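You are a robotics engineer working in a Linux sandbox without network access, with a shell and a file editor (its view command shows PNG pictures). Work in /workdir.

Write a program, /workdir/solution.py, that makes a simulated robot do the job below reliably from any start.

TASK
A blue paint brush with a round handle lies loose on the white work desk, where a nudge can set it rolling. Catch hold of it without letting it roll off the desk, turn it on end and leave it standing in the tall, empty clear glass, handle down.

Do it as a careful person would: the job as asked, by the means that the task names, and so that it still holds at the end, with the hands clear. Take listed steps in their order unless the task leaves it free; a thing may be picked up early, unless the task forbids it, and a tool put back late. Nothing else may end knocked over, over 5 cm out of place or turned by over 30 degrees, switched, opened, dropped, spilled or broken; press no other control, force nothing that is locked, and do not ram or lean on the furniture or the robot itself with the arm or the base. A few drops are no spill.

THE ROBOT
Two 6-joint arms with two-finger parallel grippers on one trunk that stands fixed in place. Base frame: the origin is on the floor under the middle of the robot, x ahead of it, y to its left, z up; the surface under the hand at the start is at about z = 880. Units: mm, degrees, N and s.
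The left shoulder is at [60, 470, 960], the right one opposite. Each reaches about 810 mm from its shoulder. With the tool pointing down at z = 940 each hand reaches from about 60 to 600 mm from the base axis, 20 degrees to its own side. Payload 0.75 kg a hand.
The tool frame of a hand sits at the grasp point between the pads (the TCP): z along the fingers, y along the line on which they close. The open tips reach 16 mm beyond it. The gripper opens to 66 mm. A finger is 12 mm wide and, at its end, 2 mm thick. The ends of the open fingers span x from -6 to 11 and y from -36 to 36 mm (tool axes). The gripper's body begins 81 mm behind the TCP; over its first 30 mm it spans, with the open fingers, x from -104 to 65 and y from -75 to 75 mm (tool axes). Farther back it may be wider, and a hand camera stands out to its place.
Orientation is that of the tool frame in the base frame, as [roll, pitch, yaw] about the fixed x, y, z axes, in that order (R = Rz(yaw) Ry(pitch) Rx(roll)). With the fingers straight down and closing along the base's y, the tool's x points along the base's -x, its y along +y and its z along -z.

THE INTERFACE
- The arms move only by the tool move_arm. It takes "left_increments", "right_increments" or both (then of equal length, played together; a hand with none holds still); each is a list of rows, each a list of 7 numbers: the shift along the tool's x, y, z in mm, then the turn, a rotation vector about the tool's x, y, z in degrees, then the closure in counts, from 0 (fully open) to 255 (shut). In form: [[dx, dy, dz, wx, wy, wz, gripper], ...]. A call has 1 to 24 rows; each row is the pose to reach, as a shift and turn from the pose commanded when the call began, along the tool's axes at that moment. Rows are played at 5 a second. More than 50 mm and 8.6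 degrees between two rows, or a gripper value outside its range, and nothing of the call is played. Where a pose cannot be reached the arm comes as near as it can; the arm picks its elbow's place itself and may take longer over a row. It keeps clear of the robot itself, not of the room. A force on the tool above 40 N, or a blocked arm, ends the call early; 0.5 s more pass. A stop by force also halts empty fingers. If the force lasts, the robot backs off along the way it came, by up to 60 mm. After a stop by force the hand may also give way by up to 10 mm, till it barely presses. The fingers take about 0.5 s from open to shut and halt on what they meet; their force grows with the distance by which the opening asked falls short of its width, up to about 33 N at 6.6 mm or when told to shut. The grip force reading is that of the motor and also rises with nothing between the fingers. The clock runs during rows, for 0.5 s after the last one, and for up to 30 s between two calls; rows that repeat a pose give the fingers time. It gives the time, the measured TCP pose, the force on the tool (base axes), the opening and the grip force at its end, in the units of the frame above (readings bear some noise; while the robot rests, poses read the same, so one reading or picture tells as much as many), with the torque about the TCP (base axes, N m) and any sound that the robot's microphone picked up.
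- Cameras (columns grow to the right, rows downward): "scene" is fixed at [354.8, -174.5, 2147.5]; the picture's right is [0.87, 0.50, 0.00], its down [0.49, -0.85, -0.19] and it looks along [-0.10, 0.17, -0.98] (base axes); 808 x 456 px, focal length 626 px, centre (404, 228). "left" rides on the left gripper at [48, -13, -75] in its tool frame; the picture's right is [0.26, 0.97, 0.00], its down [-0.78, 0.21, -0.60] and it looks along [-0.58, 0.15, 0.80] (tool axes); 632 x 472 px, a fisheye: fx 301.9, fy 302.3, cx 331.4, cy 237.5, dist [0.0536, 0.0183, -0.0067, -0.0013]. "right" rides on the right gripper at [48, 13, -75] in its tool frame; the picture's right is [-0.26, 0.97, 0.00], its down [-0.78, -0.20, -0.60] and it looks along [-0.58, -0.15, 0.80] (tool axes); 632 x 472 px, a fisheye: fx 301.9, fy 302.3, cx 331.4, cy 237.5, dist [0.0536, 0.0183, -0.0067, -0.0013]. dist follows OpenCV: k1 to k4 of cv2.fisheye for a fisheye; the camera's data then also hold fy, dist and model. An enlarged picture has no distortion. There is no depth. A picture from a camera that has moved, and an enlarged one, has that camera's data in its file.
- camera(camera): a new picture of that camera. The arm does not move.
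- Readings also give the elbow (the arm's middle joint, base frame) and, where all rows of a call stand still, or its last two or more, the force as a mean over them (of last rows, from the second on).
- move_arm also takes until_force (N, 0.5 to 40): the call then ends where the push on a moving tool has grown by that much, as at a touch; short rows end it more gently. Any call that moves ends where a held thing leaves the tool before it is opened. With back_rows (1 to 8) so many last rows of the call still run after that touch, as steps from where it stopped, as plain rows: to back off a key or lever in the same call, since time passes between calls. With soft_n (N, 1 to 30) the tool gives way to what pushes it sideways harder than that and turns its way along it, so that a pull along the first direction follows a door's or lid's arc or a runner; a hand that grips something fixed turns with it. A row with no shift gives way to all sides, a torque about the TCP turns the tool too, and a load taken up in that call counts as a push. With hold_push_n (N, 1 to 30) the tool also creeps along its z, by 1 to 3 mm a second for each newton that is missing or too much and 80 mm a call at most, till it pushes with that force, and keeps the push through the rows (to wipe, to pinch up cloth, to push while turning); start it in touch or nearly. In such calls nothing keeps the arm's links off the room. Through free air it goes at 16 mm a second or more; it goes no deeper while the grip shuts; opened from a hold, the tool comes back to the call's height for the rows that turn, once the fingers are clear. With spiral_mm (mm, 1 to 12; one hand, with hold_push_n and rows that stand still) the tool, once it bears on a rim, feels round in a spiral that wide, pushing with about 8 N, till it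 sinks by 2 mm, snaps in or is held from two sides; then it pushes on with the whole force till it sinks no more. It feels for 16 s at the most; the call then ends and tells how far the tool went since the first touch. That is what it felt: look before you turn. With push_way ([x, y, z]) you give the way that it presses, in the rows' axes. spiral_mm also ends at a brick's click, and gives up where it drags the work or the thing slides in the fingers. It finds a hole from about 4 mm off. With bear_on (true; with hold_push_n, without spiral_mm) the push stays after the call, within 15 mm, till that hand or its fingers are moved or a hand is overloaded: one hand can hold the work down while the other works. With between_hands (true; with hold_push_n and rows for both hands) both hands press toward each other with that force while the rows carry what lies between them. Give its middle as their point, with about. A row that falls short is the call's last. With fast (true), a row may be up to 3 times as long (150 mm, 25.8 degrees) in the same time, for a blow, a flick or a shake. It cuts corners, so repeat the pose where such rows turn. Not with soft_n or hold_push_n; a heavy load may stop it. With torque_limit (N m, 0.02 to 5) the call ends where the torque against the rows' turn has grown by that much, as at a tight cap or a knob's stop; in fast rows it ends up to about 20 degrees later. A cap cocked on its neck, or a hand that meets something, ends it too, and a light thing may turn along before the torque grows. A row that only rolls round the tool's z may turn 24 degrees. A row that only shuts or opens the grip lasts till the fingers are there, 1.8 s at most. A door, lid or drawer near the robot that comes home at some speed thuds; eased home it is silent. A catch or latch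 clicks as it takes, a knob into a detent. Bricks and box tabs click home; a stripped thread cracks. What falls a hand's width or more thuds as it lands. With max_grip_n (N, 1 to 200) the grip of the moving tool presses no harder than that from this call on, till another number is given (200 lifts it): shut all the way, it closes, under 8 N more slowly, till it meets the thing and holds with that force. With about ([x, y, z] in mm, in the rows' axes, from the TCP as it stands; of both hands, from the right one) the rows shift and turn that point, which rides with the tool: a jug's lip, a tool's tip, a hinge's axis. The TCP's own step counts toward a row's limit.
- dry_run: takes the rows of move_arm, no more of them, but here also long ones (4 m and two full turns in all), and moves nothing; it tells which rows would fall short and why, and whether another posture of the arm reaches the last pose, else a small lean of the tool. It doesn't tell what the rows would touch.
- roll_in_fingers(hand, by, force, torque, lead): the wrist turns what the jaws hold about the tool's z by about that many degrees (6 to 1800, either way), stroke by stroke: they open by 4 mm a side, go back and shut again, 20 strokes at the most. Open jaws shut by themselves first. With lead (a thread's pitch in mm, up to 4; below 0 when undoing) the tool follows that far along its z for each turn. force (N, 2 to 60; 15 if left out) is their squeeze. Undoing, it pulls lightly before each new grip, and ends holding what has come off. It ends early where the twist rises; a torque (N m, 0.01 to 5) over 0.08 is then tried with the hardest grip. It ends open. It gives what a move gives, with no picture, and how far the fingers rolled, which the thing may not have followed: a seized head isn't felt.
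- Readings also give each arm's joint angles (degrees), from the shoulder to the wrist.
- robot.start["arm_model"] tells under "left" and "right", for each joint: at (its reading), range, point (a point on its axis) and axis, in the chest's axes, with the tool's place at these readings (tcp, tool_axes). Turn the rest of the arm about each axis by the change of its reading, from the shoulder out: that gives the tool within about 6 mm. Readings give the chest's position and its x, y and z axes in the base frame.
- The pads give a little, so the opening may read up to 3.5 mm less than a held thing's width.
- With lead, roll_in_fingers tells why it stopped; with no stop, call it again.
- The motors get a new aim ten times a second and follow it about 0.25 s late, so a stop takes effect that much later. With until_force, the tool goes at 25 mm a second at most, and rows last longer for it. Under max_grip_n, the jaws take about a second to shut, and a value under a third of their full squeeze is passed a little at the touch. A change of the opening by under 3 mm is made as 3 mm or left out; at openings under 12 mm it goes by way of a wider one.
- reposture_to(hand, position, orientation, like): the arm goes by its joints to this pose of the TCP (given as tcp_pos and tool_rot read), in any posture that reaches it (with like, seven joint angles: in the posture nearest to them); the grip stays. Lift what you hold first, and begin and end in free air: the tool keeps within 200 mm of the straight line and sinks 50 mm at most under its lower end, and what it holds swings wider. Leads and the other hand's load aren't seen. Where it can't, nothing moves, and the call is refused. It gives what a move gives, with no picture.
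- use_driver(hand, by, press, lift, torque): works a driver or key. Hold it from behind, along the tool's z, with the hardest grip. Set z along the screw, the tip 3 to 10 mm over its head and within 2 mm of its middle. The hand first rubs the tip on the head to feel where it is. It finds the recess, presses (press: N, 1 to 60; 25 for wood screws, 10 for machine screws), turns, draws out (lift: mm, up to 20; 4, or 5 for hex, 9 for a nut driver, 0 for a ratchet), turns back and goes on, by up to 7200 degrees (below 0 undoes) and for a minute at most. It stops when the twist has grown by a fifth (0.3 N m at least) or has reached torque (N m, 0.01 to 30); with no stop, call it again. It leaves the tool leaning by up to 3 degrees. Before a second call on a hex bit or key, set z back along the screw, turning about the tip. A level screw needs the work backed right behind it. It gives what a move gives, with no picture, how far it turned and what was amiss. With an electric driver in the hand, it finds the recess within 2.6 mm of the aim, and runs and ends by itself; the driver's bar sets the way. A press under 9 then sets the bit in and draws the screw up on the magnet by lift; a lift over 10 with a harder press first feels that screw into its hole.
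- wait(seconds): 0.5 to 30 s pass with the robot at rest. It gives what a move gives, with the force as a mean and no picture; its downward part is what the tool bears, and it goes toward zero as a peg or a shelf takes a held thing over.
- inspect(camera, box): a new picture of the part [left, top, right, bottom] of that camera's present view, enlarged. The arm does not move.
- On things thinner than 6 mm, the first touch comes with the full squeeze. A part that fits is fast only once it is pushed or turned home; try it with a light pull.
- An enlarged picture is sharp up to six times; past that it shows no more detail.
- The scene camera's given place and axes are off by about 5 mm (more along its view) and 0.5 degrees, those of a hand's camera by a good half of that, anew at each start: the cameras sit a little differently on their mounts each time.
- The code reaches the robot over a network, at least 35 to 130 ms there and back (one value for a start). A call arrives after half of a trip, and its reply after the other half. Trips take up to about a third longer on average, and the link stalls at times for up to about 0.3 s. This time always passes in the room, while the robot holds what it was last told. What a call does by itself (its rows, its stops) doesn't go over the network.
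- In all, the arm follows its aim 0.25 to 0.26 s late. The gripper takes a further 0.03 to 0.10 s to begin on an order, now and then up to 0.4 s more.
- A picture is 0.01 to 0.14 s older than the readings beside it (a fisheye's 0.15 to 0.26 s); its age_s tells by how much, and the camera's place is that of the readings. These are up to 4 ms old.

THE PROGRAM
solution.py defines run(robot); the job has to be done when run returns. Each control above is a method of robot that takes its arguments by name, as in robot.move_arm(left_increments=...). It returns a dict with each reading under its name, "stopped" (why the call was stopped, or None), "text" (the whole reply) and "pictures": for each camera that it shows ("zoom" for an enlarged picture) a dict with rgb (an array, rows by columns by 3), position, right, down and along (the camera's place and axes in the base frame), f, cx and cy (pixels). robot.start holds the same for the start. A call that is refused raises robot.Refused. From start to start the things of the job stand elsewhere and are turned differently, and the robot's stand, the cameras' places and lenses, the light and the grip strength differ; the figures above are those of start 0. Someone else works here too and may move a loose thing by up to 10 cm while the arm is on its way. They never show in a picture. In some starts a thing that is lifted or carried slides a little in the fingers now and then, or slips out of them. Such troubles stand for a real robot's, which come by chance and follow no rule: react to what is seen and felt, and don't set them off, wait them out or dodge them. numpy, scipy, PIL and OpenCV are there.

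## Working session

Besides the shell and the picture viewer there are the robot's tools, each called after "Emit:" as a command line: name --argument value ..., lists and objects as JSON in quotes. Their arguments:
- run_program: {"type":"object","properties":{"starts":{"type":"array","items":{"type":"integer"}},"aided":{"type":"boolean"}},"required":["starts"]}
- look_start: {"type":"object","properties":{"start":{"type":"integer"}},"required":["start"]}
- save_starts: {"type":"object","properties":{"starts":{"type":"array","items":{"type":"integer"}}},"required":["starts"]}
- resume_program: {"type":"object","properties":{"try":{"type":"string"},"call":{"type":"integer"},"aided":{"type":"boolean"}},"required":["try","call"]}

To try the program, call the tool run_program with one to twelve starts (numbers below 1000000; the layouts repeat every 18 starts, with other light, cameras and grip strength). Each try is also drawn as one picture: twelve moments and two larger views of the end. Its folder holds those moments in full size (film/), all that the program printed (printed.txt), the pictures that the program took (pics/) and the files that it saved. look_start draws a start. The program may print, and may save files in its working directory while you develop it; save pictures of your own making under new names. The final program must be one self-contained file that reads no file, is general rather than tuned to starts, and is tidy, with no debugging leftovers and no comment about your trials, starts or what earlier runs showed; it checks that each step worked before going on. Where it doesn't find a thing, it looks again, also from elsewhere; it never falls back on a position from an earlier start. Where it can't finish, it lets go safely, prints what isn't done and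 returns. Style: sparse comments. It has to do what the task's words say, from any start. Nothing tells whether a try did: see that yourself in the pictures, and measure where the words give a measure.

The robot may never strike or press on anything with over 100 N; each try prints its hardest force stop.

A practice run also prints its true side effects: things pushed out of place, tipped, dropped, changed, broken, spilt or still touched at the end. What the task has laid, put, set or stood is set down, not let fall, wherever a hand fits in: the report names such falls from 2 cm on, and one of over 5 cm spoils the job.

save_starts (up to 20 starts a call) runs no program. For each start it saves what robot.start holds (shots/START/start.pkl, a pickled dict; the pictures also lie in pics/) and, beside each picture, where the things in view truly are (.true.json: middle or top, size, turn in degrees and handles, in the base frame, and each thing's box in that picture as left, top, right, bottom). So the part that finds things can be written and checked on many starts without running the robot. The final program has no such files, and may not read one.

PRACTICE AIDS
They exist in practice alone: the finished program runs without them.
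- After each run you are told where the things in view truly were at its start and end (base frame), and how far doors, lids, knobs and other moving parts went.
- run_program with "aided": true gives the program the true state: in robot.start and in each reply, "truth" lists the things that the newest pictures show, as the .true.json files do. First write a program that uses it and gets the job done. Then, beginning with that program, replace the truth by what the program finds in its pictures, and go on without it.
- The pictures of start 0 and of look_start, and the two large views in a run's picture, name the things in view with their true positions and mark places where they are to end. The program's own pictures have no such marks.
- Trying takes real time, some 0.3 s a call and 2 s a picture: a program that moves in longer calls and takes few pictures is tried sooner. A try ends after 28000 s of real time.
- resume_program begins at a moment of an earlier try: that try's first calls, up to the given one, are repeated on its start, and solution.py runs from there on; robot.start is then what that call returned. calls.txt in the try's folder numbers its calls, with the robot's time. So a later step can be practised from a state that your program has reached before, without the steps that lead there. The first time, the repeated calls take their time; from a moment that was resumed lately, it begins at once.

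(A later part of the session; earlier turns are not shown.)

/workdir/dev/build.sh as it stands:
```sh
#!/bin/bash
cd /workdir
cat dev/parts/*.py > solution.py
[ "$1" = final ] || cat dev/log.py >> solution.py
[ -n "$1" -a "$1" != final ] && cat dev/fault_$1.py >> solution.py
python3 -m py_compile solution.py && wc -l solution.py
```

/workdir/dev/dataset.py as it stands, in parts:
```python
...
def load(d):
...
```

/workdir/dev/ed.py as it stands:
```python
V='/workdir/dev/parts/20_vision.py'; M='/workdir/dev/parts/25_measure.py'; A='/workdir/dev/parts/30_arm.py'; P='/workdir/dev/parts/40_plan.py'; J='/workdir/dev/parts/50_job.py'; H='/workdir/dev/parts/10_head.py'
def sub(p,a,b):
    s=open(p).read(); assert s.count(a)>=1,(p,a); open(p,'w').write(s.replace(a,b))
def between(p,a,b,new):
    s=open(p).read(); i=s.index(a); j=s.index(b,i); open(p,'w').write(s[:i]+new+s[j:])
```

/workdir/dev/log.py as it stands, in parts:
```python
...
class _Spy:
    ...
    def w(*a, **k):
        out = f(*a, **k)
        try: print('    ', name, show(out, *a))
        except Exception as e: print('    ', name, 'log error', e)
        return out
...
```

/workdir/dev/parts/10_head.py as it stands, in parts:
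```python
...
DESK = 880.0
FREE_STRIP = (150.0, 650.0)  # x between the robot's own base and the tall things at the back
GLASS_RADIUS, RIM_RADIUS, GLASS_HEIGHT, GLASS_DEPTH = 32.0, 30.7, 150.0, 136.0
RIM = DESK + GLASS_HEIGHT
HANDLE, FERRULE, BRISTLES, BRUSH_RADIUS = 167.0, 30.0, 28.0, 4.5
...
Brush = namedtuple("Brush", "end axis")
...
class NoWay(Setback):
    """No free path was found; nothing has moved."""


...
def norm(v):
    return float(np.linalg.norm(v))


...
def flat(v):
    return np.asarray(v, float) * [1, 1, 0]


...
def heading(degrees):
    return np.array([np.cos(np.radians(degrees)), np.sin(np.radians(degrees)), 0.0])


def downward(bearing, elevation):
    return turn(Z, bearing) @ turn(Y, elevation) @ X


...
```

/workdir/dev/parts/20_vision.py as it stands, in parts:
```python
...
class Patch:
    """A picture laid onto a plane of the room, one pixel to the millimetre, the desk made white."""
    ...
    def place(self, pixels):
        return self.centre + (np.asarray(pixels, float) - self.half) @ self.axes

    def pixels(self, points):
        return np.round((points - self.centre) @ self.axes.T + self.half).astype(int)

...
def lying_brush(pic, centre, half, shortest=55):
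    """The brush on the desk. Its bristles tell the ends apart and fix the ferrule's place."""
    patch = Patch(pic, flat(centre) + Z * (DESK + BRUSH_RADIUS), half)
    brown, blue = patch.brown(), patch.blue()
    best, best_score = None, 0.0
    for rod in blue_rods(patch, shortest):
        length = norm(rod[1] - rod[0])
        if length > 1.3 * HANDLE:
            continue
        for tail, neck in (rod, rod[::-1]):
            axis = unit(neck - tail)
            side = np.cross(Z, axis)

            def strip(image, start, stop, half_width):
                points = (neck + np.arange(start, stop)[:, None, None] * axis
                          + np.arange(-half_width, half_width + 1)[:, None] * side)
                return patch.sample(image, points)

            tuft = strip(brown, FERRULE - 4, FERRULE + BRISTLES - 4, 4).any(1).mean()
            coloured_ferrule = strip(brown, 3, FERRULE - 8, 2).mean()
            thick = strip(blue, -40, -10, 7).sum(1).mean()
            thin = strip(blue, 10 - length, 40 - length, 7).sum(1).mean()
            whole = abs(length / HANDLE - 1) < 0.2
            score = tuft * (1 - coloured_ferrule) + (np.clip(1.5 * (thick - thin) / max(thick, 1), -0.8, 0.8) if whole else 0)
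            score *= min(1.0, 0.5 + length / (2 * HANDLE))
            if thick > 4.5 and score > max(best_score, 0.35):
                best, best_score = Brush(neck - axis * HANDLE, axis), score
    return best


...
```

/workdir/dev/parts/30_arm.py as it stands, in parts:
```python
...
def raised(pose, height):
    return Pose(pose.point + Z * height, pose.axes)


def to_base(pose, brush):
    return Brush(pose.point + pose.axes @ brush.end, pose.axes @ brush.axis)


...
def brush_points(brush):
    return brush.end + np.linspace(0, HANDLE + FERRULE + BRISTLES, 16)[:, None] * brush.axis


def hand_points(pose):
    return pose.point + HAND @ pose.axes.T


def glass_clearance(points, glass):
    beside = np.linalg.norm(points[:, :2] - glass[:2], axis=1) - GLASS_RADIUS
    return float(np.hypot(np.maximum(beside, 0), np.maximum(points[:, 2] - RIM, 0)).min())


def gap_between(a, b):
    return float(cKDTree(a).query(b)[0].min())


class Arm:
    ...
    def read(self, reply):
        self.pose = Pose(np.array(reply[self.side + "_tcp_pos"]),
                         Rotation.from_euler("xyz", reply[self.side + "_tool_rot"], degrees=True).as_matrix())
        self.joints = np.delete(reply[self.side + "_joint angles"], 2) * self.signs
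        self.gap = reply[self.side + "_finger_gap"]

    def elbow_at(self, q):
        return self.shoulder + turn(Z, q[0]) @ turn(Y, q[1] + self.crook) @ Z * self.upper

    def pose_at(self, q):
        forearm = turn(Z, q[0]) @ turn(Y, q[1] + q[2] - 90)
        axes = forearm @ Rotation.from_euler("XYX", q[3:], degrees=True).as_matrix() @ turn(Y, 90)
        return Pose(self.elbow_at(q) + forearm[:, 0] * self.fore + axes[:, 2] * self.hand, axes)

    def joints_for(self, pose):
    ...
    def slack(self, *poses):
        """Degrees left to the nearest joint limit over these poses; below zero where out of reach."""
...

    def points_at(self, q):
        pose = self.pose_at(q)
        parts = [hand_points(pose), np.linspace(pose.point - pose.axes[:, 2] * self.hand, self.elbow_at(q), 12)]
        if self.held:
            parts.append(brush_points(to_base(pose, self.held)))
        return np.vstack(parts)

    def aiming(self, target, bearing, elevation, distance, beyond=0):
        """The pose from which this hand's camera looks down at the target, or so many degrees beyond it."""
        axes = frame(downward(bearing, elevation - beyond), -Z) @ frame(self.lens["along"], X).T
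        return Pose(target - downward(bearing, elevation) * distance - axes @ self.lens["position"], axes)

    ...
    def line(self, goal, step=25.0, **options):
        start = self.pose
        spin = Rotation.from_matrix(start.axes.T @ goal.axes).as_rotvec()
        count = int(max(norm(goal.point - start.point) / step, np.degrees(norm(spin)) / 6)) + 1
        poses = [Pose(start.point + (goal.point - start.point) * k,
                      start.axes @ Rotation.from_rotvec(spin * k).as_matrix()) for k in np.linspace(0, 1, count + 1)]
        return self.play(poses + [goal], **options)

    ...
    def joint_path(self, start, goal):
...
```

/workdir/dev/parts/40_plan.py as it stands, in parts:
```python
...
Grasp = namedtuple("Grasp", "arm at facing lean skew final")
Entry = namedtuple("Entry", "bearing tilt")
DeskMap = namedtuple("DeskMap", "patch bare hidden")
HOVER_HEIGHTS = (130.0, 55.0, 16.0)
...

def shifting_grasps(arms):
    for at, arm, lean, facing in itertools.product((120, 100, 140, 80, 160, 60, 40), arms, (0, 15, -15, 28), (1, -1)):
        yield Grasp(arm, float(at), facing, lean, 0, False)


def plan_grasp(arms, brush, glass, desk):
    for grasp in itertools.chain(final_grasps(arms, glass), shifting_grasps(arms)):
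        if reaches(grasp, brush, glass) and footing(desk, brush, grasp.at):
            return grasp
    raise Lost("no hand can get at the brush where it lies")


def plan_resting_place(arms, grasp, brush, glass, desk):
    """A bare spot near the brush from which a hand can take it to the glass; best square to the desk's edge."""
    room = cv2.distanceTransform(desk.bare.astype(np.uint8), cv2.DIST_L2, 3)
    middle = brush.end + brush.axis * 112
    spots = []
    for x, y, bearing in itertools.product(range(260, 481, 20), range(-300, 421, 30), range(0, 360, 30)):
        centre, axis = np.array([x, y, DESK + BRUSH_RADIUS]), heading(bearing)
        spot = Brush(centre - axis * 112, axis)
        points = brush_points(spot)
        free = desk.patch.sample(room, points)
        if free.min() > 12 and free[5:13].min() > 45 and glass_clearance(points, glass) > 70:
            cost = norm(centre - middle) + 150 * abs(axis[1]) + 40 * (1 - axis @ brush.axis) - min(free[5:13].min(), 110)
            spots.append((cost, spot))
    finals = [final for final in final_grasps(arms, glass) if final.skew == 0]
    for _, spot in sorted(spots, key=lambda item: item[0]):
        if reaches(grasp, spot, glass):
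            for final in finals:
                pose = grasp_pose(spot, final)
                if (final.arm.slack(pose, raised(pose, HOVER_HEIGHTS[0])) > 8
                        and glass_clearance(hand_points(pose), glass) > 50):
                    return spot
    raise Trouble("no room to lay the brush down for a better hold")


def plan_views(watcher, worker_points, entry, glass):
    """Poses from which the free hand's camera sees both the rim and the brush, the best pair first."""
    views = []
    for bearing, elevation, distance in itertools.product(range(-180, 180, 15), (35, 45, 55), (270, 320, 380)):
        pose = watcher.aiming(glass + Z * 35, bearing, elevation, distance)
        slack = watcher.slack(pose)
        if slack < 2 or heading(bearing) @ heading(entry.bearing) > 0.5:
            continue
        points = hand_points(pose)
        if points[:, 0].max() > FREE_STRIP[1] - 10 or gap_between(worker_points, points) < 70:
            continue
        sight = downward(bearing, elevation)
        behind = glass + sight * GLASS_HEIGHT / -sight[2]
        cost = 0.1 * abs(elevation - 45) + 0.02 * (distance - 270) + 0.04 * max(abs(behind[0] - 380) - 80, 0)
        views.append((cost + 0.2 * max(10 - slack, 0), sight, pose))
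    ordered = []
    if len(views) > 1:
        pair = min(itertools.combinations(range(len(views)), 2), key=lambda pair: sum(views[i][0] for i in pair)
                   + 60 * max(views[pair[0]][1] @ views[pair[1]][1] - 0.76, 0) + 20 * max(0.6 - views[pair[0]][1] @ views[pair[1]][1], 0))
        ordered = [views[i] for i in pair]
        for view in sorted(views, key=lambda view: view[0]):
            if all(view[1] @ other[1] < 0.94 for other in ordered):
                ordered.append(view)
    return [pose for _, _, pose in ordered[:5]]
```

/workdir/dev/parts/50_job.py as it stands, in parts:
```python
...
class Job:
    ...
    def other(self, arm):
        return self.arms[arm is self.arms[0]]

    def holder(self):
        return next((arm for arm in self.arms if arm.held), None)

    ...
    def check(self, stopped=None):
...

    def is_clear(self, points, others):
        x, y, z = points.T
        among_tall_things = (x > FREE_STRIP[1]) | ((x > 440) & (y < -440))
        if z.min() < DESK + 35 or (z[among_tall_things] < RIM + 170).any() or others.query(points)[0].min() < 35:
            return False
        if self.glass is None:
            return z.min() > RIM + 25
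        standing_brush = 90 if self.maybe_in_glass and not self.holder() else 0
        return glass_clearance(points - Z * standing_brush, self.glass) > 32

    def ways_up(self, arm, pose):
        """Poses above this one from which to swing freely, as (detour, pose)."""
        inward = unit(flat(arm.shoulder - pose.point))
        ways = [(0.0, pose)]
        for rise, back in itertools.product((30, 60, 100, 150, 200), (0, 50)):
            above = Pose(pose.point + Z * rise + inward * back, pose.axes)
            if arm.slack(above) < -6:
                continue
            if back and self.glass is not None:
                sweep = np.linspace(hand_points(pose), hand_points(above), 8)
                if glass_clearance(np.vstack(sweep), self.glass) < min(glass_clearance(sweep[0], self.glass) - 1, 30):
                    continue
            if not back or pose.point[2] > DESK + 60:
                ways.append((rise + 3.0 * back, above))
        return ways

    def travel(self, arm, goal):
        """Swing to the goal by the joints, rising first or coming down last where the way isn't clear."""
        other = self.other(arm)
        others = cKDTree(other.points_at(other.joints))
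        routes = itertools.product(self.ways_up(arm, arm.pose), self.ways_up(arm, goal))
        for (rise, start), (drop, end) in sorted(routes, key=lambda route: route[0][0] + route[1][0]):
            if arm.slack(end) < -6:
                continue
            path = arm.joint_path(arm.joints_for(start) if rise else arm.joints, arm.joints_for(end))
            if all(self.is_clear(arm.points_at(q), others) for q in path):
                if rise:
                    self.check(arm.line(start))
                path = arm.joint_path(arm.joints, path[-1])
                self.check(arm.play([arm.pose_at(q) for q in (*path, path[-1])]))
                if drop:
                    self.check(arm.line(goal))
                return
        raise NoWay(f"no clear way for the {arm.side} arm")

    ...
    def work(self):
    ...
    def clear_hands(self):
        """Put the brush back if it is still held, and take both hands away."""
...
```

```bash
cd /workdir; cat > dev/t_stress.py <<'EOF'
import pickle,json,time,sys,glob,types,io,contextlib,collections
exec(''.join(open(f).read() for f in sorted(glob.glob('dev/parts/*.py'))))
np.set_printoptions(suppress=True,precision=0,linewidth=200)
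LAY=[]
for k in range(18):
    S=pickle.load(open(f'shots/{k}/start.pkl','rb'));T={}
    for c in ['scene','left','right']:
        for t in json.load(open(f'shots/{k}/pics/000_{c}.true.json'))['things']: T[t['name']]=t
    LAY.append((S,T))
class Refused(Exception): pass
class Fake(Job):
    def __init__(s,S,brush,glass,x0):
        super().__init__(types.SimpleNamespace(start=S,Refused=Refused)); s.B,s.G,s.x0=brush,glass,x0; s.minclr=999; s.minslack=99; s.stood=False; s.log=[]
        for a in s.arms:
            def play(poses,a=a,**kw):
                for p in poses[1:]:
                    q=a.joints_for(p)
                    s.minslack=min(s.minslack,a.slack(p))
                    if q is None: continue
                    a.pose=p; a.joints=q
                    held=a.held
                    if s.maybe_in_glass: a.held=None
                    s.minclr=min(s.minclr,glass_clearance(a.points_at(q),s.G)); a.held=held
                a.gap=6.5 if a.opening==0 else a.opening
            a.play=play
    def pause(s,t): pass
    def find_glass(s): s.glass=s.G
    def glass_has_moved(s): return False
    def find_brush(s):
        patch=Patch(s.robot.start['pictures']['scene'],X*330+Z*DESK,600); xs=patch.place(np.stack(np.meshgrid(*[np.arange(1201)]*2),-1))
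        bare=((xs[...,0]>195)&(xs[...,0]<s.x0+15)&(np.linalg.norm(xs[...,:2]-s.G[:2],axis=-1)>33)).astype(np.uint8)
        cv2.line(bare,*map(tuple,patch.pixels(brush_points(s.B)[[0,-1]]).tolist()),1,17)
        s.desk=DeskMap(patch,bare>0,bare>9); return s.B
    def follow(s,g,b,a): return s.B
    def touch_down(s,arm,pose): arm.line(pose)
    def pick_up(s,g,b):
        s.log.append((g.arm.side[0],)+tuple(g[1:])); super().pick_up(g,b); g.arm.line(raised(g.arm.pose,-25))
    def lay_down(s,arm,spot): super().lay_down(arm,spot); arm.line(raised(arm.pose,-20)); s.B=spot
    def sight(s,w,e): return 1
    def measure(s,w,e):
        n=0
        for v in list(s.views):
            try:
                if norm(v.point-w.pose.point)>20: s.travel(w,v)
                n+=1
            except NoWay: pass
            if n==2: return e
        return None
def case(seed):
    rng=np.random.default_rng(seed); S,T=LAY[seed%18]; mode=(seed//18)%3
    b=T['art brush']; x0=min(t['centre'][0] for n,t in T.items() if 'bead' in n and 'centre' in t and 'scale' not in n) if any('focal bead' in n for n in T) else 500
    x0=550 if x0>=545 else 500
    for _ in range(1000):
        g=np.array(T['jar of brushes']['top']); g[2]=RIM; c=np.array(b['centre']); c[2]=884.5; yaw=b['yaw']
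        d=heading(rng.uniform(0,360))*rng.uniform(40,100)
        if mode==0: c=c+d; yaw+=rng.uniform(-20,20)
        if mode==1: g=g+d
        if mode==2: c=c+(flat(g)-flat(c))*rng.uniform(0,1)+d; yaw=rng.uniform(0,360)
        u=heading(yaw); br=Brush(c-u*112.5,u); P=brush_points(br)
        if glass_clearance(P,g)>6 and 215<c[0]<x0-20 and P[:,0].min()>170 and P[:,0].max()<x0+40 and 230<g[0]<x0+10: break
    job=Fake(S,br,g,x0); out=io.StringIO(); t0=time.time()
    with contextlib.redirect_stdout(out):
        try: job.work(); ok=True
        except Trouble as e: ok=False; print(e)
        job.clear_hands()
    return seed,mode,ok,c[:2],round(yaw),g[:2],round(job.minclr),round(job.minslack),job.log,dict(collections.Counter(out.getvalue().splitlines())),round(time.time()-t0,1)
if __name__=='__main__':
    import multiprocessing as mp
    seeds=[int(a) for a in sys.argv[2:]] or range(int(sys.argv[1]))
    R=mp.Pool().map(case,seeds,1)
    for r in R:
        if not r[2] or r[9] or r[6]<10 or r[7]<-6 or len(R)<20: print(*r)
    for m in range(3): print(m,sum(r[2] for r in R if r[1]==m),sum(1 for r in R if r[1]==m),'regrasps',sum(len(r[8])>1 for r in R if r[1]==m),'right',sum(any(g[0]=='r' for g in r[8]) for r in R if r[1]==m))
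EOF
nproc; export OMP_NUM_THREADS=1; time python3 dev/t_stress.py 162 | cut -c1-330
```

```text
2
42 2 False [468.  97.] 283 [384. -16.] 54 7 [('l', 120.0, -1, 15, 0, False)] {'Taking a fresh look: no clear way for the left arm.': 10, 'too many attempts failed': 1} 4.1
48 2 False [362.  50.] 250 [ 446. -144.] 35 -1 [('r', 176.0, 1, 18, 0, True)] {"Taking a fresh look: the brush can't be made out at the glass.": 10, 'too many attempts failed': 1} 1.3
50 2 False [361.  67.] 350 [320.   0.] 347 16 [] {'Taking a fresh look: no hand can get at the brush where it lies.': 1, 'no hand can get at the brush where it lies': 1} 0.8
55 0 False [427. 116.] -58 [322.  36.] 22 6 [('l', 120.0, -1, 0, 0, False)] {'Taking a fresh look: no clear way for the left arm.': 10, 'too many attempts failed': 1} 6.2
84 1 False [392. 155.] 33 [ 435. -237.] 33 -3 [('l', 120.0, 1, 0, 0, False), ('r', 176.0, 1, 26, 0, True)] {"Taking a fresh look: the brush can't be made out at the glass.": 9, 'too many attempts failed': 1} 2.3
91 2 False [412.  69.] 321 [322.  36.] 56 12 [] {'Taking a fresh look: no hand can get at the brush where it lies.': 1, 'no hand can get at the brush where it lies': 1} 0.8
97 2 False [438. 215.] 18 [492. -22.] 158 0 [('l', 176.0, 1, 18, 6, True)] {'Taking a fresh look: no clear way for the left arm.': 10, 'too many attempts failed': 1, "The hands couldn't be cleared away: no clear way for the left arm.": 1} 2.4
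102 2 False [477. -28.] 107 [ 446. -144.] 32 8 [('l', 176.0, 1, 18, 0, True)] {'Taking a fresh look: no clear way for the left arm.': 10, 'too many attempts failed': 1, "The hands couldn't be cleared away: no clear way for the left arm.": 1} 2.7
141 1 False [364. 153.] -57 [ 279. -291.] 61 6 [('l', 120.0, 1, 0, 0, False), ('r', 176.0, 1, 26, 0, True)] {"Taking a fresh look: the brush can't be made out at the glass.": 9, 'too many attempts failed': 1} 2.1
0 53 54 regrasps 3 right 0
1 52 54 regrasps 4 right 2
2 48 54 regrasps 14 right 7
real	1m24.182s
user	2m40.295s
sys	0m4.213s
```

```bash
cd /workdir; cat > dev/t_dbg.py <<'EOF'
import sys
A=sys.argv[1:]
exec(open('dev/t_stress.py').read().split("if __name__")[0])
_tr=Job.travel; seen=[]
def tr(s,arm,goal):
    try: _tr(s,arm,goal)
    except NoWay:
        if not seen:
            seen.append(1); o=s.other(arm); others=cKDTree(o.points_at(o.joints))
            P=lambda *a: print(*a,file=sys.stderr)
            P('NoWay',arm.side,'held',bool(arm.held),arm.pose.point,arm.joints,'->',goal.point,arm.joints_for(goal))
            P(' starts',[(c,round(arm.slack(w))) for c,w in s.ways_up(arm,arm.pose)],'goals',[(c,round(arm.slack(w))) for c,w in s.ways_up(arm,goal)])
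            rows=[]
            for c,a in s.ways_up(arm,arm.pose):
                for d,w in s.ways_up(arm,goal):
                    if arm.joints_for(w) is None: continue
                    Q=[arm.points_at(q) for q in arm.joint_path(arm.joints_for(a),arm.joints_for(w))]
                    rows.append((c,d,'glass',round(min(glass_clearance(p,s.glass) for p in Q)),'z',round(min(p[:,2].min() for p in Q)),'x',round(max(p[:,0].max() for p in Q)),'oth',round(min(others.query(p)[0].min() for p in Q))))
            for r in rows[::max(1,len(rows)//6)]+rows[-1:]: P('  ',*r)
        raise
Job.travel=tr
for a in A:
    seen.clear(); print(*case(int(a))[:9],flush=True)
EOF
python3 dev/t_dbg.py 42 55 97 102 2>&1 | cut -c1-260
```

```text
NoWay left held True [469.  93. 932.] [ -39.   34.   65.  -10.   69. -140.] -> [375. 120. 957.] [-44.  32.  64. -10.  95. -43.]
 starts [(0.0, 32), (30.0, 31), (60.0, 27), (100.0, 18)] goals [(0.0, 28), (30.0, 23), (180.0, 30), (60.0, 17), (210.0, 24), (100.0, 8), (250.0, 17), (300.0, 6)]
   0.0 0.0 glass 0 z 914 x 545 oth 404
   0.0 100.0 glass 0 z 914 x 545 oth 379
   30.0 180.0 glass 0 z 944 x 545 oth 420
   30.0 300.0 glass 0 z 944 x 545 oth 401
   60.0 210.0 glass 0 z 974 x 545 oth 413
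   100.0 30.0 glass 0 z 969 x 545 oth 393
   100.0 250.0 glass 0 z 1014 x 545 oth 401
   100.0 300.0 glass 2 z 1014 x 545 oth 393
42 2 False [468.  97.] 283 [384. -16.] 54 7 [('l', 120.0, -1, 15, 0, False)]
NoWay left held True [431. 109. 931.] [ -44.   35.   63.    0.   82. -166.] -> [348. 180. 956.] [-45.  12.  94.   0.  74. 135.]
 starts [(0.0, 6), (30.0, 6), (60.0, 6), (100.0, 6)] goals [(0.0, 37), (30.0, 37), (180.0, 37), (60.0, 37), (210.0, 37), (100.0, 31), (250.0, 34), (150.0, 21), (300.0, 24), (200.0, 9), (350.0, 14)]
   0.0 0.0 glass 0 z 915 x 524 oth 386
   0.0 150.0 glass 0 z 915 x 527 oth 365
   30.0 60.0 glass 0 z 945 x 524 oth 373
   30.0 350.0 glass 0 z 945 x 517 oth 382
   60.0 250.0 glass 0 z 975 x 514 oth 386
   100.0 180.0 glass 0 z 970 x 519 oth 385
   100.0 200.0 glass 20 z 1015 x 524 oth 366
   100.0 350.0 glass 23 z 1015 x 514 oth 384
55 0 False [427. 116.] -58 [322.  36.] 22 6 [('l', 120.0, -1, 0, 0, False)]
NoWay left held True [502. 236. 932.] [-23.  41.  54. -13.  98. -47.] -> [ 466.   62. 1255.] [-33.  13.  61. -51.  51.  52.]
 starts [(0.0, 25), (30.0, 20), (60.0, 13), (100.0, -3)] goals [(0.0, 33), (30.0, 24), (180.0, 40), (60.0, 10), (210.0, 30), (250.0, 12)]
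   0.0 0.0 glass 60 z 914 x 656 oth 394
   0.0 210.0 glass 118 z 914 x 656 oth 420
   30.0 180.0 glass 115 z 944 x 656 oth 417
   60.0 0.0 glass 61 z 974 x 656 oth 394
   60.0 210.0 glass 131 z 974 x 656 oth 421
   100.0 180.0 glass 117 z 1014 x 656 oth 417
   100.0 250.0 glass 153 z 1014 x 656 oth 427
97 2 False [438. 215.] 18 [492. -22.] 158 0 [('l', 176.0, 1, 18, 6, True)]
NoWay left held True [457.  37. 932.] [ -45.   39.   58.   -9.   68. -149.] -> [ 427.  -12. 1246.] [-40.  17.  68. -80.  43.  79.]
 starts [(0.0, 23), (30.0, 22), (60.0, 19), (100.0, 6)] goals [(0.0, 35), (30.0, 33), (180.0, 36), (60.0, 24), (210.0, 38), (100.0, 6), (250.0, 29), (300.0, 5)]
   0.0 0.0 glass 0 z 914 x 549 oth 261
   0.0 100.0 glass 0 z 914 x 568 oth 234
   30.0 180.0 glass 0 z 944 x 538 oth 247
   30.0 300.0 glass 0 z 944 x 558 oth 221
   60.0 210.0 glass 0 z 974 x 540 oth 230
   100.0 30.0 glass 8 z 1014 x 546 oth 215
   100.0 250.0 glass 10 z 1014 x 542 oth 213
   100.0 300.0 glass 13 z 1014 x 550 oth 207
102 2 False [477. -28.] 107 [ 446. -144.] 32 8 [('l', 176.0, 1, 18, 0, True)]
```

```bash
cd /workdir; python3 - <<'EOF'
exec(open('/workdir/dev/ed.py').read())
sub(J,"itertools.product((30, 60, 100, 150, 200), (0, 50)):","itertools.product((30, 60, 100, 150, 200), (0, 50, 110)):")
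sub(J,"if not back or pose.point[2] > DESK + 60:","if not back or pose.point[2] + rise / 2 > DESK + 60:")
sub(P,"(35, 45, 55), (270, 320, 380)):","(28, 35, 45, 55), (270, 320, 380, 460)):")
sub(P,"arms, (0, 15, -15, 28), (1, -1)):","arms, (0, 15, -15, 28, -28, 40), (1, -1)):")
EOF
export OMP_NUM_THREADS=1; time python3 dev/t_stress.py 324 | cut -c1-330
```

```text
84 1 False [392. 155.] 33 [ 435. -237.] 33 -3 [('l', 120.0, 1, 0, 0, False), ('r', 176.0, 1, 26, 0, True)] {"Taking a fresh look: the brush can't be made out at the glass.": 9, 'too many attempts failed': 1} 2.8
101 2 True [308. -18.] 245 [241. -45.] 0 5 [('l', 100.0, -1, 40, 0, False), ('l', 160.0, 1, 18, 12, True)] {} 3.6
199 2 True [341. 116.] 48 [322.  36.] 7 9 [('l', 176.0, 1, 18, 0, True)] {} 1.0
206 2 True [ 392. -188.] 310 [ 349. -216.] 4 9 [('r', 176.0, 1, 26, 12, True)] {} 1.0
268 2 True [336.  78.] 212 [261.  86.] 0 -5 [('l', 100.0, -1, 28, 0, False), ('l', 176.0, 1, 18, 0, True)] {} 1.7
317 2 True [290. -63.] 291 [241. -45.] 7 8 [('r', 176.0, 1, 18, 0, True)] {} 1.1
322 2 True [283. 225.] 94 [261.  86.] 8 -5 [('l', 176.0, 1, 18, 0, True)] {} 0.9
0 108 108 regrasps 9 right 1
1 107 108 regrasps 6 right 2
2 108 108 regrasps 29 right 17
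real	2m58.154s
user	5m39.111s
sys	0m8.270s
```

```bash
cd /workdir; python3 - <<'EOF'
exec(open('/workdir/dev/ed.py').read())
sub(J,"sweep = np.linspace(hand_points(pose), hand_points(above), 8)","sweep = np.linspace(arm.load_points(pose), arm.load_points(above), 8)")
between(A,"    def points_at(self, q):","    def aiming(",'''    def load_points(self, pose):
        """The hand and what it holds."""
        return np.vstack([hand_points(pose), *([brush_points(to_base(pose, self.held))] if self.held else [])])

    def points_at(self, q):
        pose = self.pose_at(q)
        forearm = np.linspace(pose.point - pose.axes[:, 2] * self.hand, self.elbow_at(q), 12)
        return np.vstack([self.load_points(pose), forearm])

''')
EOF
grep -n "def aiming" -B14 -A4 dev/parts/30_arm.py; export OMP_NUM_THREADS=1; python3 dev/t_stress.py 0 84 101 268 206 | cut -c1-330; python3 dev/t_dbg.py 84
```

```text
100-            if q is None:
101-                return -90.0
102-            least = min(least, (q - JOINT_LIMITS[:, 0]).min(), (JOINT_LIMITS[:, 1] - q).min())
103-        return least
104-
105-    def load_points(self, pose):
106-        """The hand and what it holds."""
107-        return np.vstack([hand_points(pose), *([brush_points(to_base(pose, self.held))] if self.held else [])])
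108-
109-    def points_at(self, q):
110-        pose = self.pose_at(q)
111-        forearm = np.linspace(pose.point - pose.axes[:, 2] * self.hand, self.elbow_at(q), 12)
112-        return np.vstack([self.load_points(pose), forearm])
113-
114:    def aiming(self, target, bearing, elevation, distance, beyond=0):
115-        """The pose from which this hand's camera looks down at the target, or so many degrees beyond it."""
116-        axes = frame(downward(bearing, elevation - beyond), -Z) @ frame(self.lens["along"], X).T
117-        return Pose(target - downward(bearing, elevation) * distance - axes @ self.lens["position"], axes)
118-
84 1 False [392. 155.] 33 [ 435. -237.] 33 -3 [('l', 120.0, 1, 0, 0, False), ('r', 176.0, 1, 26, 0, True)] {"Taking a fresh look: the brush can't be made out at the glass.": 9, 'too many attempts failed': 1} 2.9
101 2 True [308. -18.] 245 [241. -45.] 15 5 [('l', 100.0, -1, 40, 0, False), ('l', 160.0, 1, 18, 12, True)] {} 3.1
268 2 True [336.  78.] 212 [261.  86.] 15 -5 [('l', 100.0, -1, 28, 0, False), ('l', 176.0, 1, 18, 0, True)] {} 1.7
206 2 True [ 392. -188.] 310 [ 349. -216.] 4 9 [('r', 176.0, 1, 26, 12, True)] {} 0.9
0 0 0 regrasps 0 right 0
1 0 1 regrasps 1 right 1
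2 3 3 regrasps 2 right 1
84 1 False [392. 155.] 33 [ 435. -237.] 33 -3 [('l', 120.0, 1, 0, 0, False), ('r', 176.0, 1, 26, 0, True)]
```

```bash
cd /workdir; cat > dev/t_dbg2.py <<'EOF'
exec(open('dev/t_stress.py').read().split("if __name__")[0])
_pv=plan_views; seen=[]
def plan_views(w,wp,entry,glass):
    out=_pv(w,wp,entry,glass)
    if not seen:
        seen.append(1); P=lambda *a: print(*a,file=sys.stderr); P(entry,len(out))
        for e,d in itertools.product((20,28,35,45,55),(270,320,380,460,560)):
            r=[]
            for b in range(-180,180,15):
                p=w.aiming(glass+Z*35,b,e,d); s=w.slack(p)
                if s>-5: r.append((b,round(s),round(gap_between(wp,hand_points(p)))))
            P(e,d,r)
    return out
case(84)
EOF
python3 dev/t_dbg2.py
```

```text
Entry(bearing=81.7526428651196, tilt=0) 0
20 270 []
20 320 [(-60, 16, 166), (-45, 11, 162)]
20 380 [(-75, 19, 230), (-60, 33, 225), (-45, 28, 222)]
20 460 [(-75, 34, 309), (-60, 46, 304), (-45, 40, 300), (-30, 8, 274)]
20 560 [(-75, 29, 407), (-60, 44, 403), (-45, 43, 395), (-30, 11, 369)]
28 270 []
28 320 []
28 380 []
28 460 [(-60, 8, 281)]
28 560 [(-60, 18, 379), (-45, 5, 364)]
35 270 []
35 320 []
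35 380 []
35 460 []
35 560 []
45 270 []
45 320 []
45 380 []
45 460 []
45 560 []
55 270 []
55 320 []
55 380 []
55 460 []
55 560 []
```

```bash
cd /workdir; python3 - <<'EOF'
exec(open('/workdir/dev/ed.py').read())
sub(P,"(28, 35, 45, 55), (270, 320, 380, 460)):","(22, 35, 45, 55), (270, 320, 380, 460)):")
sub(P,"cost = 0.1 * abs(elevation - 45) + 0.02 * (distance - 270) + 0.04 * max(abs(behind[0] - 380) - 80, 0)",
"cost = (0.1 * abs(elevation - 45) + max(35 - elevation, 0) + 0.02 * (distance - 270)\n                + 0.04 * max(abs(behind[0] - 380) - 80, 0))")
EOF
export OMP_NUM_THREADS=1; python3 dev/t_stress.py 0 84 141 48 | cut -c1-330; python3 dev/t_plan.py | cut -c1-250
```

```text
84 1 True [392. 155.] 33 [ 435. -237.] 31 8 [('l', 120.0, 1, 0, 0, False), ('r', 176.0, 1, 26, 0, True)] {} 2.4
141 1 True [364. 153.] -57 [ 279. -291.] 31 5 [('l', 120.0, 1, 0, 0, False), ('r', 176.0, 1, 26, 0, True)] {} 2.1
48 2 True [362.  50.] 250 [ 446. -144.] 31 5 [('r', 176.0, 1, 18, 0, True)] {} 1.1
0 0 0 regrasps 0 right 0
1 2 2 regrasps 2 right 2
2 1 1 regrasps 0 right 1
0 left (176.0, 1, 18, 0, True) q[-23.  12. 108. -21.  61. -79.] clr 339 | entry -87 8 slack 16 q5 [-64. -57. -67.] views [(30, 45), (90, 35), (60, 45), (0, 45), (60, 22)] 0.0 0.0 0.2
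1 left (160.0, 1, 18, 0, True) q[-42.  41.  61.   2.  96.   5.] clr 43 | entry -95 0 slack 43 q5 [-68. -66. -87.] views [(30, 45), (90, 35), (60, 45), (60, 22), (30, 22)] 0.0 0.0 0.2
2 left (176.0, 1, 18, 0, True) q[-37.  28.  84. -10.  84. -31.] clr 198 | entry -85 8 slack 25 q5 [-67. -62. -73.] views [(30, 45), (90, 35), (60, 45), (0, 45), (60, 22)] 0.0 0.0 0.2
3 left (176.0, 1, 18, 0, True) q[-49.   8. 114.  17.  45. 127.] clr 218 | entry -87 8 slack 25 q5 [-67. -62. -73.] views [(15, 45), (75, 45), (45, 45), (105, 35), (-15, 35)] 0.0 0.0 0.2
4 left (176.0, 1, 18, 0, True) q[-50.   5. 119.   8.  39. 159.] clr 197 | entry -94 8 slack 20 q5 [-72. -69. -74.] views [(30, 45), (90, 35), (60, 45), (0, 45), (60, 22)] 0.0 0.0 0.2
5 left (176.0, 1, 18, 0, True) q[-65.  23.  91.  20.  67.  81.] clr 139 | entry -99 8 slack 25 q5 [-68. -63. -74.] views [(0, 45), (60, 45), (30, 45), (90, 45), (-30, 35)] 0.0 0.0 0.2
6 left (176.0, 1, 18, 0, True) q[-19.  21.  95. -18.  70. -66.] clr 218 | entry -92 0 slack 33 q5 [-64. -60. -81.] views [(30, 45), (90, 35), (60, 45), (0, 35), (60, 22)] 0.0 0.0 0.2
7 left (176.0, 1, 18, 0, True) q[-57.  39.  64.  15.  87.  55.] clr 43 | entry -73 0 slack 15 q5 [-51. -44. -77.] views [(15, 35), (60, 35)] 0.0 0.0 0.1
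8 left (176.0, 1, 18, 0, True) q[-58.  29.  82.  18.  75.  67.] clr 176 | entry -79 15 slack 12 q5 [-74. -60. -42.] views [(30, 45), (90, 35), (60, 45), (0, 45), (60, 22)] 0.0 0.0 0.2
9 left (176.0, 1, 18, 0, True) q[-38.  11. 111.  21.  61.  76.] clr 247 | entry -75 8 slack 18 q5 [-65. -57. -68.] views [(15, 35), (75, 35), (45, 35), (-15, 22)] 0.0 0.0 0.2
10 left (176.0, 1, 18, 0, True) q[-53.  19.  98.  18.  71.  61.] clr 50 | entry -95 0 slack 39 q5 [-65. -62. -82.] views [(30, 45), (90, 35), (60, 45), (0, 35), (60, 22)] 0.0 0.0 0.2
11 left (160.0, 1, 18, 0, True) q[-53.  39.  64.   0.  95.   0.] clr 60 | entry -95 0 slack 27 q5 [-60. -58. -95.] views [(15, 35), (75, 45), (45, 45), (105, 45), (60, 22)] 0.0 0.0 0.2
12 left (176.0, 1, 18, 0, True) q[-29.  34.  73. -16.  82. -59.] clr 241 | entry -82 15 slack 20 q5 [-80. -74. -60.] views [(30, 45), (90, 35), (60, 45), (0, 45), (60, 22)] 0.0 0.0 0.2
13 left (176.0, 1, 18, 0, True) q[-34.  30.  80.  -1.  88.  -4.] clr 314 | entry -97 8 slack 25 q5 [-68. -63. -75.] views [(15, 45), (75, 45), (45, 45), (-15, 45), (105, 45)] 0.0 0.0 0.3
14 left (176.0, 1, 18, 0, True) q[-45.   8. 115.  19.  65.  61.] clr 97 | entry -85 0 slack 27 q5 [-58. -56. -91.] views [(30, 45), (90, 35), (60, 45), (60, 22), (30, 22)] 0.0 0.0 0.2
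15 left (176.0, 1, 10, -6, True) q[-49.  41.  59.   2.  90.  14.] clr 182 | entry -95 8 slack 25 q5 [-82. -76. -90.] views [(0, 45), (60, 45), (30, 45), (90, 35), (60, 22)] 0.0 0.0 0.2
16 left (120.0, -1, 15, 0, False) q[-41.  18.  99. -11.  74. -42.] clr 34 -> [380. 240. 884.] 180 left (176.0, 1, 18, 0, True) | entry -86 0 slack 32 q5 [-62. -59. -92.] views [(30, 35), (90, 35), (60, 35)] 0.1 0.3 0.1
17 left (176.0, 1, 18, 0, True) q[-61.  17. 101.  20.  57.  99.] clr 102 | entry -88 0 slack 25 q5 [-54. -48. -82.] views [(15, 45), (75, 45), (45, 45), (105, 35), (75, 22)] 0.0 0.0 0.2
```

```bash
cd /workdir; python3 - <<'EOF'
exec(open('/workdir/dev/ed.py').read())
sub(P,"(0, 15, -15, 28, -28, 40), (1, -1)):","(0, 15, -15, 28, -28), (1, -1)):")
sub(J,"""            if not back or pose.point[2] + rise / 2 > DESK + 60:
                ways.append((rise + 3.0 * back, above))
""","""            ways.append((rise + 3.0 * back, above))
""")
sub(J,"""        other = self.other(arm)
        others = cKDTree(""","""        if arm.pose.point[2] < DESK + 45:
            self.check(arm.line(raised(arm.pose, 50), 10))
        other = self.other(arm)
        others = cKDTree(""")
sub(H,'"""No free path was found; nothing has moved."""','"""No free path was found."""')
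EOF
awk 'length>120{print FILENAME": "FNR": "length}' dev/parts/*.py; python3 -m pyflakes --version 2>&1 | head -1; export OMP_NUM_THREADS=1; time python3 dev/t_stress.py 432 | cut -c1-330
```

```text
dev/parts/20_vision.py: 121: 126
dev/parts/40_plan.py: 120: 123
dev/parts/40_plan.py: 142: 121
dev/parts/40_plan.py: 174: 138
python3.13: No module named pyflakes
50 2 False [361.  67.] 350 [320.   0.] 347 16 [] {'Taking a fresh look: no hand can get at the brush where it lies.': 1, 'no hand can get at the brush where it lies': 1} 0.8
91 2 False [412.  69.] 321 [322.  36.] 56 12 [] {'Taking a fresh look: no hand can get at the brush where it lies.': 1, 'no hand can get at the brush where it lies': 1} 0.8
102 2 False [477. -28.] 107 [ 446. -144.] 32 8 [('l', 176.0, 1, 18, 0, True)] {'Taking a fresh look: no clear way for the left arm.': 10, 'too many attempts failed': 1, "The hands couldn't be cleared away: no clear way for the left arm.": 1} 5.0
199 2 True [341. 116.] 48 [322.  36.] 7 9 [('l', 176.0, 1, 18, 0, True)] {} 1.0
206 2 True [ 392. -188.] 310 [ 349. -216.] 4 10 [('r', 176.0, 1, 26, 12, True)] {} 1.0
317 2 True [290. -63.] 291 [241. -45.] 7 8 [('r', 176.0, 1, 18, 0, True)] {} 1.0
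318 2 False [403. -90.] 248 [ 446. -144.] 124 18 [] {'Taking a fresh look: no hand can get at the brush where it lies.': 1, 'no hand can get at the brush where it lies': 1} 1.0
322 2 True [283. 225.] 94 [261.  86.] 8 -5 [('l', 176.0, 1, 18, 0, True)] {} 1.1
358 1 True [326. 189.] -175 [300. 149.] 7 -5 [('l', 60.0, -1, 28, 0, False), ('l', 176.0, 1, 18, 0, True)] {} 1.2
360 2 False [ 457. -159.] 227 [ 376. -155.] 60 18 [] {'Taking a fresh look: no hand can get at the brush where it lies.': 1, 'no hand can get at the brush where it lies': 1} 0.8
365 2 False [ 289. -151.] 73 [ 235. -175.] 13 2 [('l', 176.0, 1, 26, 0, True)] {'Taking a fresh look: no clear way for the left arm.': 10, 'too many attempts failed': 1, "The hands couldn't be cleared away: no clear way for the left arm.": 1} 4.6
366 2 False [445. -11.] 326 [384. -16.] 61 7 [] {'Taking a fresh look: no hand can get at the brush where it lies.': 1, 'no hand can get at the brush where it lies': 1} 0.8
415 2 False [342. -21.] 199 [322.  36.] 56 12 [] {'Taking a fresh look: no hand can get at the brush where it lies.': 1, 'no hand can get at the brush where it lies': 1} 0.9
417 2 False [436. -92.] 143 [ 362. -133.] 52 17 [] {'Taking a fresh look: no hand can get at the brush where it lies.': 1, 'no hand can get at the brush where it lies': 1} 0.8
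0 144 144 regrasps 12 right 1
1 144 144 regrasps 10 right 3
2 135 144 regrasps 35 right 22
real	3m57.903s
user	7m35.748s
sys	0m7.954s
```

```bash
cd /workdir; python3 - <<'EOF'
exec(open('/workdir/dev/ed.py').read())
between(P,"def shifting_grasps(arms):","def plan_grasp(",'''def shifting_grasps(arms):
    places, leans = (120, 100, 140, 160, 176, 80, 60, 40), (0, 15, -15, 28, -28)
    for skew, at, arm, lean, facing in itertools.product((0, 15, -15), places, arms, leans, (1, -1)):
        yield Grasp(arm, at, facing, lean, skew, False)


''')
between(J,"    def is_clear(","    def ways_up(",'''    def is_clear(self, points, others, margin):
        x, y, z = points.T
        among_tall_things = (x > FREE_STRIP[1]) | ((x > TALL_CORNER[0]) & (y < TALL_CORNER[1]))
        if z.min() < DESK + 35 or (z[among_tall_things] < RIM + 170).any() or others.query(points)[0].min() < 35:
            return False
        if self.glass is None:
            return z.min() > RIM + 25
        standing_brush = 90 if self.maybe_in_glass and not self.holder() else 0
        return glass_clearance(points - Z * standing_brush, self.glass) > margin

''')
sub(H,"GLASS_RADIUS, RIM_RADIUS","TALL_CORNER = (440.0, -440.0)  # x, y beyond which the desk's far right holds tall things too\nGLASS_RADIUS, RIM_RADIUS")
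sub(J,"""        routes = itertools.product(self.ways_up(arm, arm.pose), self.ways_up(arm, goal))
        for (rise, start), (drop, end) in sorted(routes, key=lambda route: route[0][0] + route[1][0]):
""","""        routes = sorted(itertools.product(self.ways_up(arm, arm.pose), self.ways_up(arm, goal)),
                        key=lambda route: route[0][0] + route[1][0])
        for margin, ((rise, start), (drop, end)) in itertools.product((32, 14), routes):
""")
sub(J,"self.is_clear(arm.points_at(q), others)","self.is_clear(arm.points_at(q), others, margin)")
sub(V,"""            whole = abs(length / HANDLE - 1) < 0.2
            score = tuft * (1 - coloured_ferrule) + (np.clip(1.5 * (thick - thin) / max(thick, 1), -0.8, 0.8) if whole else 0)
""","""            score = tuft * (1 - coloured_ferrule)
            if abs(length / HANDLE - 1) < 0.2:
                score += np.clip(1.5 * (thick - thin) / max(thick, 1), -0.8, 0.8)
""")
sub(P,"""            cost = norm(centre - middle) + 150 * abs(axis[1]) + 40 * (1 - axis @ brush.axis) - min(free[5:13].min(), 110)
            spots.append((cost, spot))
""","""            cost = norm(centre - middle) + 150 * abs(axis[1]) + 40 * (1 - axis @ brush.axis)
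            spots.append((cost - min(free[5:13].min(), 110), spot))
""")
s=open(P).read()
i=s.index("def plan_views(")
s=s[:i]+'''def pair_cost(pair):
    first, second = pair
    overlap = first.sight @ second.sight
    return first.cost + second.cost + 60 * max(overlap - 0.76, 0) + 20 * max(0.6 - overlap, 0)


def plan_views(watcher, worker_points, entry, glass):
    """Poses from which the free hand's camera sees both the rim and the brush, the best pair first."""
    views = []
    for bearing, elevation, distance in itertools.product(range(-180, 180, 15), (22, 35, 45, 55), (270, 320, 380, 460)):
        pose = watcher.aiming(glass + Z * 35, bearing, elevation, distance)
        slack = watcher.slack(pose)
        if slack < 2 or heading(bearing) @ heading(entry.bearing) > 0.5:
            continue
        points = hand_points(pose)
        if points[:, 0].max() > FREE_STRIP[1] - 10 or gap_between(worker_points, points) < 70:
            continue
        sight = downward(bearing, elevation)
        backdrop = glass + sight * GLASS_HEIGHT / -sight[2]
        cost = (0.1 * abs(elevation - 45) + max(35 - elevation, 0) + 0.02 * (distance - 270)
                + 0.04 * max(abs(backdrop[0] - 380) - 80, 0) + 0.2 * max(10 - slack, 0))
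        views.append(View(cost, sight, pose))
    chosen = list(min(itertools.combinations(views, 2), key=pair_cost, default=()))
    for view in sorted(views, key=lambda view: view.cost):
        if all(view.sight @ other.sight < 0.94 for other in chosen):
            chosen.append(view)
    return [view.pose for view in chosen[:5]]
'''
open(P,'w').write(s)
sub(P,'DeskMap = namedtuple(','View = namedtuple("View", "cost sight pose")\nDeskMap = namedtuple(')
EOF
awk 'length>120{print FILENAME": "FNR": "length}' dev/parts/*.py; export OMP_NUM_THREADS=1; time python3 dev/t_stress.py 0 50 91 102 318 360 365 366 415 417 | cut -c1-330; python3 dev/t_plan.py | cut -c100-250 | head -5
```

```text
50 2 False [361.  67.] 350 [320.   0.] 347 16 [] {'Taking a fresh look: no hand can get at the brush where it lies.': 1, 'no hand can get at the brush where it lies': 1} 1.3
91 2 False [412.  69.] 321 [322.  36.] 56 12 [] {'Taking a fresh look: no hand can get at the brush where it lies.': 1, 'no hand can get at the brush where it lies': 1} 1.2
102 2 True [477. -28.] 107 [ 446. -144.] 16 0 [('l', 176.0, 1, 18, 0, True)] {} 1.4
318 2 False [403. -90.] 248 [ 446. -144.] 124 18 [] {'Taking a fresh look: no hand can get at the brush where it lies.': 1, 'no hand can get at the brush where it lies': 1} 1.1
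360 2 False [ 457. -159.] 227 [ 376. -155.] 60 18 [] {'Taking a fresh look: no hand can get at the brush where it lies.': 1, 'no hand can get at the brush where it lies': 1} 1.2
365 2 False [ 289. -151.] 73 [ 235. -175.] 13 2 [('l', 176.0, 1, 26, 0, True)] {'Taking a fresh look: no clear way for the left arm.': 10, 'too many attempts failed': 1, "The hands couldn't be cleared away: no clear way for the left arm.": 1} 7.3
366 2 False [445. -11.] 326 [384. -16.] 61 7 [] {'Taking a fresh look: no hand can get at the brush where it lies.': 1, 'no hand can get at the brush where it lies': 1} 0.8
415 2 True [342. -21.] 199 [322.  36.] 22 12 [('r', 176, 1, 28, 0, False), ('r', 176.0, 1, 18, 0, True)] {} 1.9
417 2 False [436. -92.] 143 [ 362. -133.] 32 7 [('r', 80, -1, 28, -15, False)] {'Taking a fresh look: no clear way for the right arm.': 10, 'too many attempts failed': 1} 6.0
0 0 0 regrasps 0 right 0
1 0 0 regrasps 0 right 0
2 2 9 regrasps 1 right 2
-64. -57. -67.] views [(30, 45), (90, 35), (60, 45), (0, 45), (60, 22)] 0.0 0.0 0.2
68. -66. -87.] views [(30, 45), (90, 35), (60, 45), (60, 22), (30, 22)] 0.0 0.0 0.2
-67. -62. -73.] views [(30, 45), (90, 35), (60, 45), (0, 45), (60, 22)] 0.0 0.0 0.2
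-67. -62. -73.] views [(15, 45), (75, 45), (45, 45), (105, 35), (-15, 35)] 0.0 0.0 0.2
-72. -69. -74.] views [(30, 45), (90, 35), (60, 45), (0, 45), (60, 22)] 0.0 0.0 0.2
real	0m13.091s
user	0m21.728s
sys	0m0.779s
```

```bash
cd /workdir; dev/build.sh right
```

```text
1158 solution.py
```

Emit:
run_program --starts '[22,30]' --aided true

```text
start 22: the program ran to its end; ended at 246 s after 167 calls; force stops 0; side effects: none; picture: runs/018_start22/film.png
truly, at the start (base frame, mm): art brush middle [384.0, 141.0, 885.0], turned 146.0 degrees; jar of brushes top [407.0, -89.0, 894.0], turned -20.0 degrees; tall glass middle [407.0, -89.0, 955.0], turned -20.0 degrees; focal bead middle [500.0, 280.0, 891.0], turned -90.0 degrees; picked heart charm middle [532.0, -50.0, 887.0], turned -84.0 degrees; focal bead middle [520.0, 315.0, 891.0], turned -90.0 degrees; focal bead middle [500.0, 350.0, 891.0], turned -90.0 degrees; pink pick dish middle [570.0, 110.0, 891.0], turned -90.0 degrees; badge kit middle [533.0, -220.0, 883.0], turned -90.0 degrees; cream sorting dish middle [560.0, -50.0, 891.0], turned -90.0 degrees; jewelry pliers middle [593.0, 266.0, 888.0], turned -70.0 degrees; badge kit middle [531.0, -285.0, 883.0], turned -90.0 degrees; badge kit middle [523.0, -350.0, 883.0], turned -90.0 degrees; felt buffing block middle [635.0, -150.0, 897.0], turned -85.0 degrees; wet resin bezel pendant middle [520.0, 450.0, 882.0], turned -70.0 degrees
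truly, at the end (base frame, mm): art brush middle [419.0, -76.0, 1005.0], turned 53.0 degrees; jar of brushes top [407.0, -89.0, 894.0], turned -20.0 degrees; ordered wristlet middle [520.0, -533.0, 1021.0], turned 0.0 degrees; focal bead middle [500.0, 350.0, 891.0], turned -90.0 degrees; wet resin bezel pendant middle [520.0, 450.0, 882.0], turned -70.0 degrees; cured resin bezel pendant middle [500.0, 515.0, 882.0], turned -105.0 degrees; order stand middle [520.0, -480.0, 985.0], turned -90.0 degrees; focal bead middle [500.0, 280.0, 891.0], turned -90.0 degrees; focal bead middle [520.0, 315.0, 891.0], turned -90.0 degrees; badge kit middle [523.0, -350.0, 883.0], turned -90.0 degrees; badge kit middle [531.0, -285.0, 883.0], turned -90.0 degrees; tall glass middle [407.0, -89.0, 955.0], turned -20.0 degrees; jewelry pliers middle [593.0, 266.0, 888.0], turned -70.0 degrees; badge kit middle [533.0, -220.0, 883.0], turned -90.0 degrees; letter stamping press letter dial middle [666.0, -475.0, 1007.0], turned to 0.0 degrees (shut 0.0, open 300.0); badge press lever middle [699.0, -337.0, 1128.0], turned to -0.0 degrees (shut 0.0, open 55.0)
truly, parts that move: badge press lever turns from 0 (shut) to 55 (open) degrees: -0 at the start, -0 to -0 on the way, -0 at the end; bead scale tare button slides from 0 (shut) to 2 (open) mm: -0 at the start, -0 to -0 on the way, -0 at the end; letter stamping press lever turns from 0 (shut) to 55 (open) degrees: -0 at the start, -0 to -0 on the way, -0 at the end; badge press ram slides from 0 (shut) to 48 (open) mm: -0 at the start, -0 to -0 on the way, -0 at the end; label maker power switch turns from 0 (shut) to 36 (open) degrees: -0 at the start, -0 to -0 on the way, -0 at the end; label maker print button slides from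 0 (shut) to 3 (open) mm: -0 at the start, -0 to -0 on the way, -0 at the end; letter stamping press letter dial turns from 0 (shut) to 300 (open) degrees: 0 at the start, 0 to 0 on the way, 0 at the end

start 30: the program ran to its end; ended at 264 s after 193 calls; force stops 0; side effects: none; picture: runs/018_start30/film.png
truly, at the start (base frame, mm): art brush middle [392.0, 155.0, 885.0], turned 33.0 degrees; jar of brushes top [446.0, -144.0, 894.0], turned -8.0 degrees; tall glass middle [446.0, -144.0, 955.0], turned -8.0 degrees; picked heart charm middle [582.0, -100.0, 887.0], turned -84.0 degrees; badge kit middle [583.0, -270.0, 883.0], turned -90.0 degrees; picked star charm middle [610.0, -100.0, 887.0], turned -90.0 degrees; cream sorting dish middle [610.0, -100.0, 891.0], turned -90.0 degrees; badge kit middle [581.0, -335.0, 883.0], turned -90.0 degrees; picked bear charm middle [638.0, -100.0, 887.0], turned -90.0 degrees; focal bead middle [550.0, 230.0, 891.0], turned -90.0 degrees; badge kit middle [573.0, -400.0, 883.0], turned -90.0 degrees; felt buffing block middle [685.0, -200.0, 897.0], turned -85.0 degrees; focal bead middle [570.0, 265.0, 891.0], turned -90.0 degrees; focal bead middle [550.0, 300.0, 891.0], turned -90.0 degrees; pink pick dish middle [620.0, 60.0, 891.0], turned -90.0 degrees; jewelry pliers middle [643.0, 217.0, 888.0], turned -70.0 degrees
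truly, at the end (base frame, mm): art brush middle [309.0, -142.0, 885.0], turned 104.0 degrees; jar of brushes top [446.0, -144.0, 894.0], turned -8.0 degrees; ordered wristlet middle [570.0, -583.0, 1021.0], turned 0.0 degrees; cured resin bezel pendant middle [550.0, 465.0, 882.0], turned -105.0 degrees; tall glass middle [446.0, -144.0, 955.0], turned -8.0 degrees; focal bead middle [550.0, 300.0, 891.0], turned -90.0 degrees; wet resin bezel pendant middle [570.0, 400.0, 882.0], turned -70.0 degrees; badge kit middle [573.0, -400.0, 883.0], turned -90.0 degrees; order stand middle [570.0, -530.0, 985.0], turned -90.0 degrees; badge kit middle [581.0, -335.0, 883.0], turned -90.0 degrees; focal bead middle [570.0, 265.0, 891.0], turned -90.0 degrees; focal bead middle [550.0, 230.0, 891.0], turned -90.0 degrees; green finished dish middle [575.0, 570.0, 891.0], turned -90.0 degrees; badge kit middle [583.0, -270.0, 883.0], turned -90.0 degrees
truly, parts that move: badge press lever turns from 0 (shut) to 55 (open) degrees: -0 at the start, -0 to -0 on the way, -0 at the end; badge press ram slides from 0 (shut) to 48 (open) mm: -0 at the start, -0 to -0 on the way, -0 at the end; letter stamping press lever turns from 0 (shut) to 55 (open) degrees: -0 at the start, -0 to -0 on the way, -0 at the end; bead scale tare button slides from 0 (shut) to 2 (open) mm: -0 at the start, -0 to -0 on the way, -0 at the end
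```

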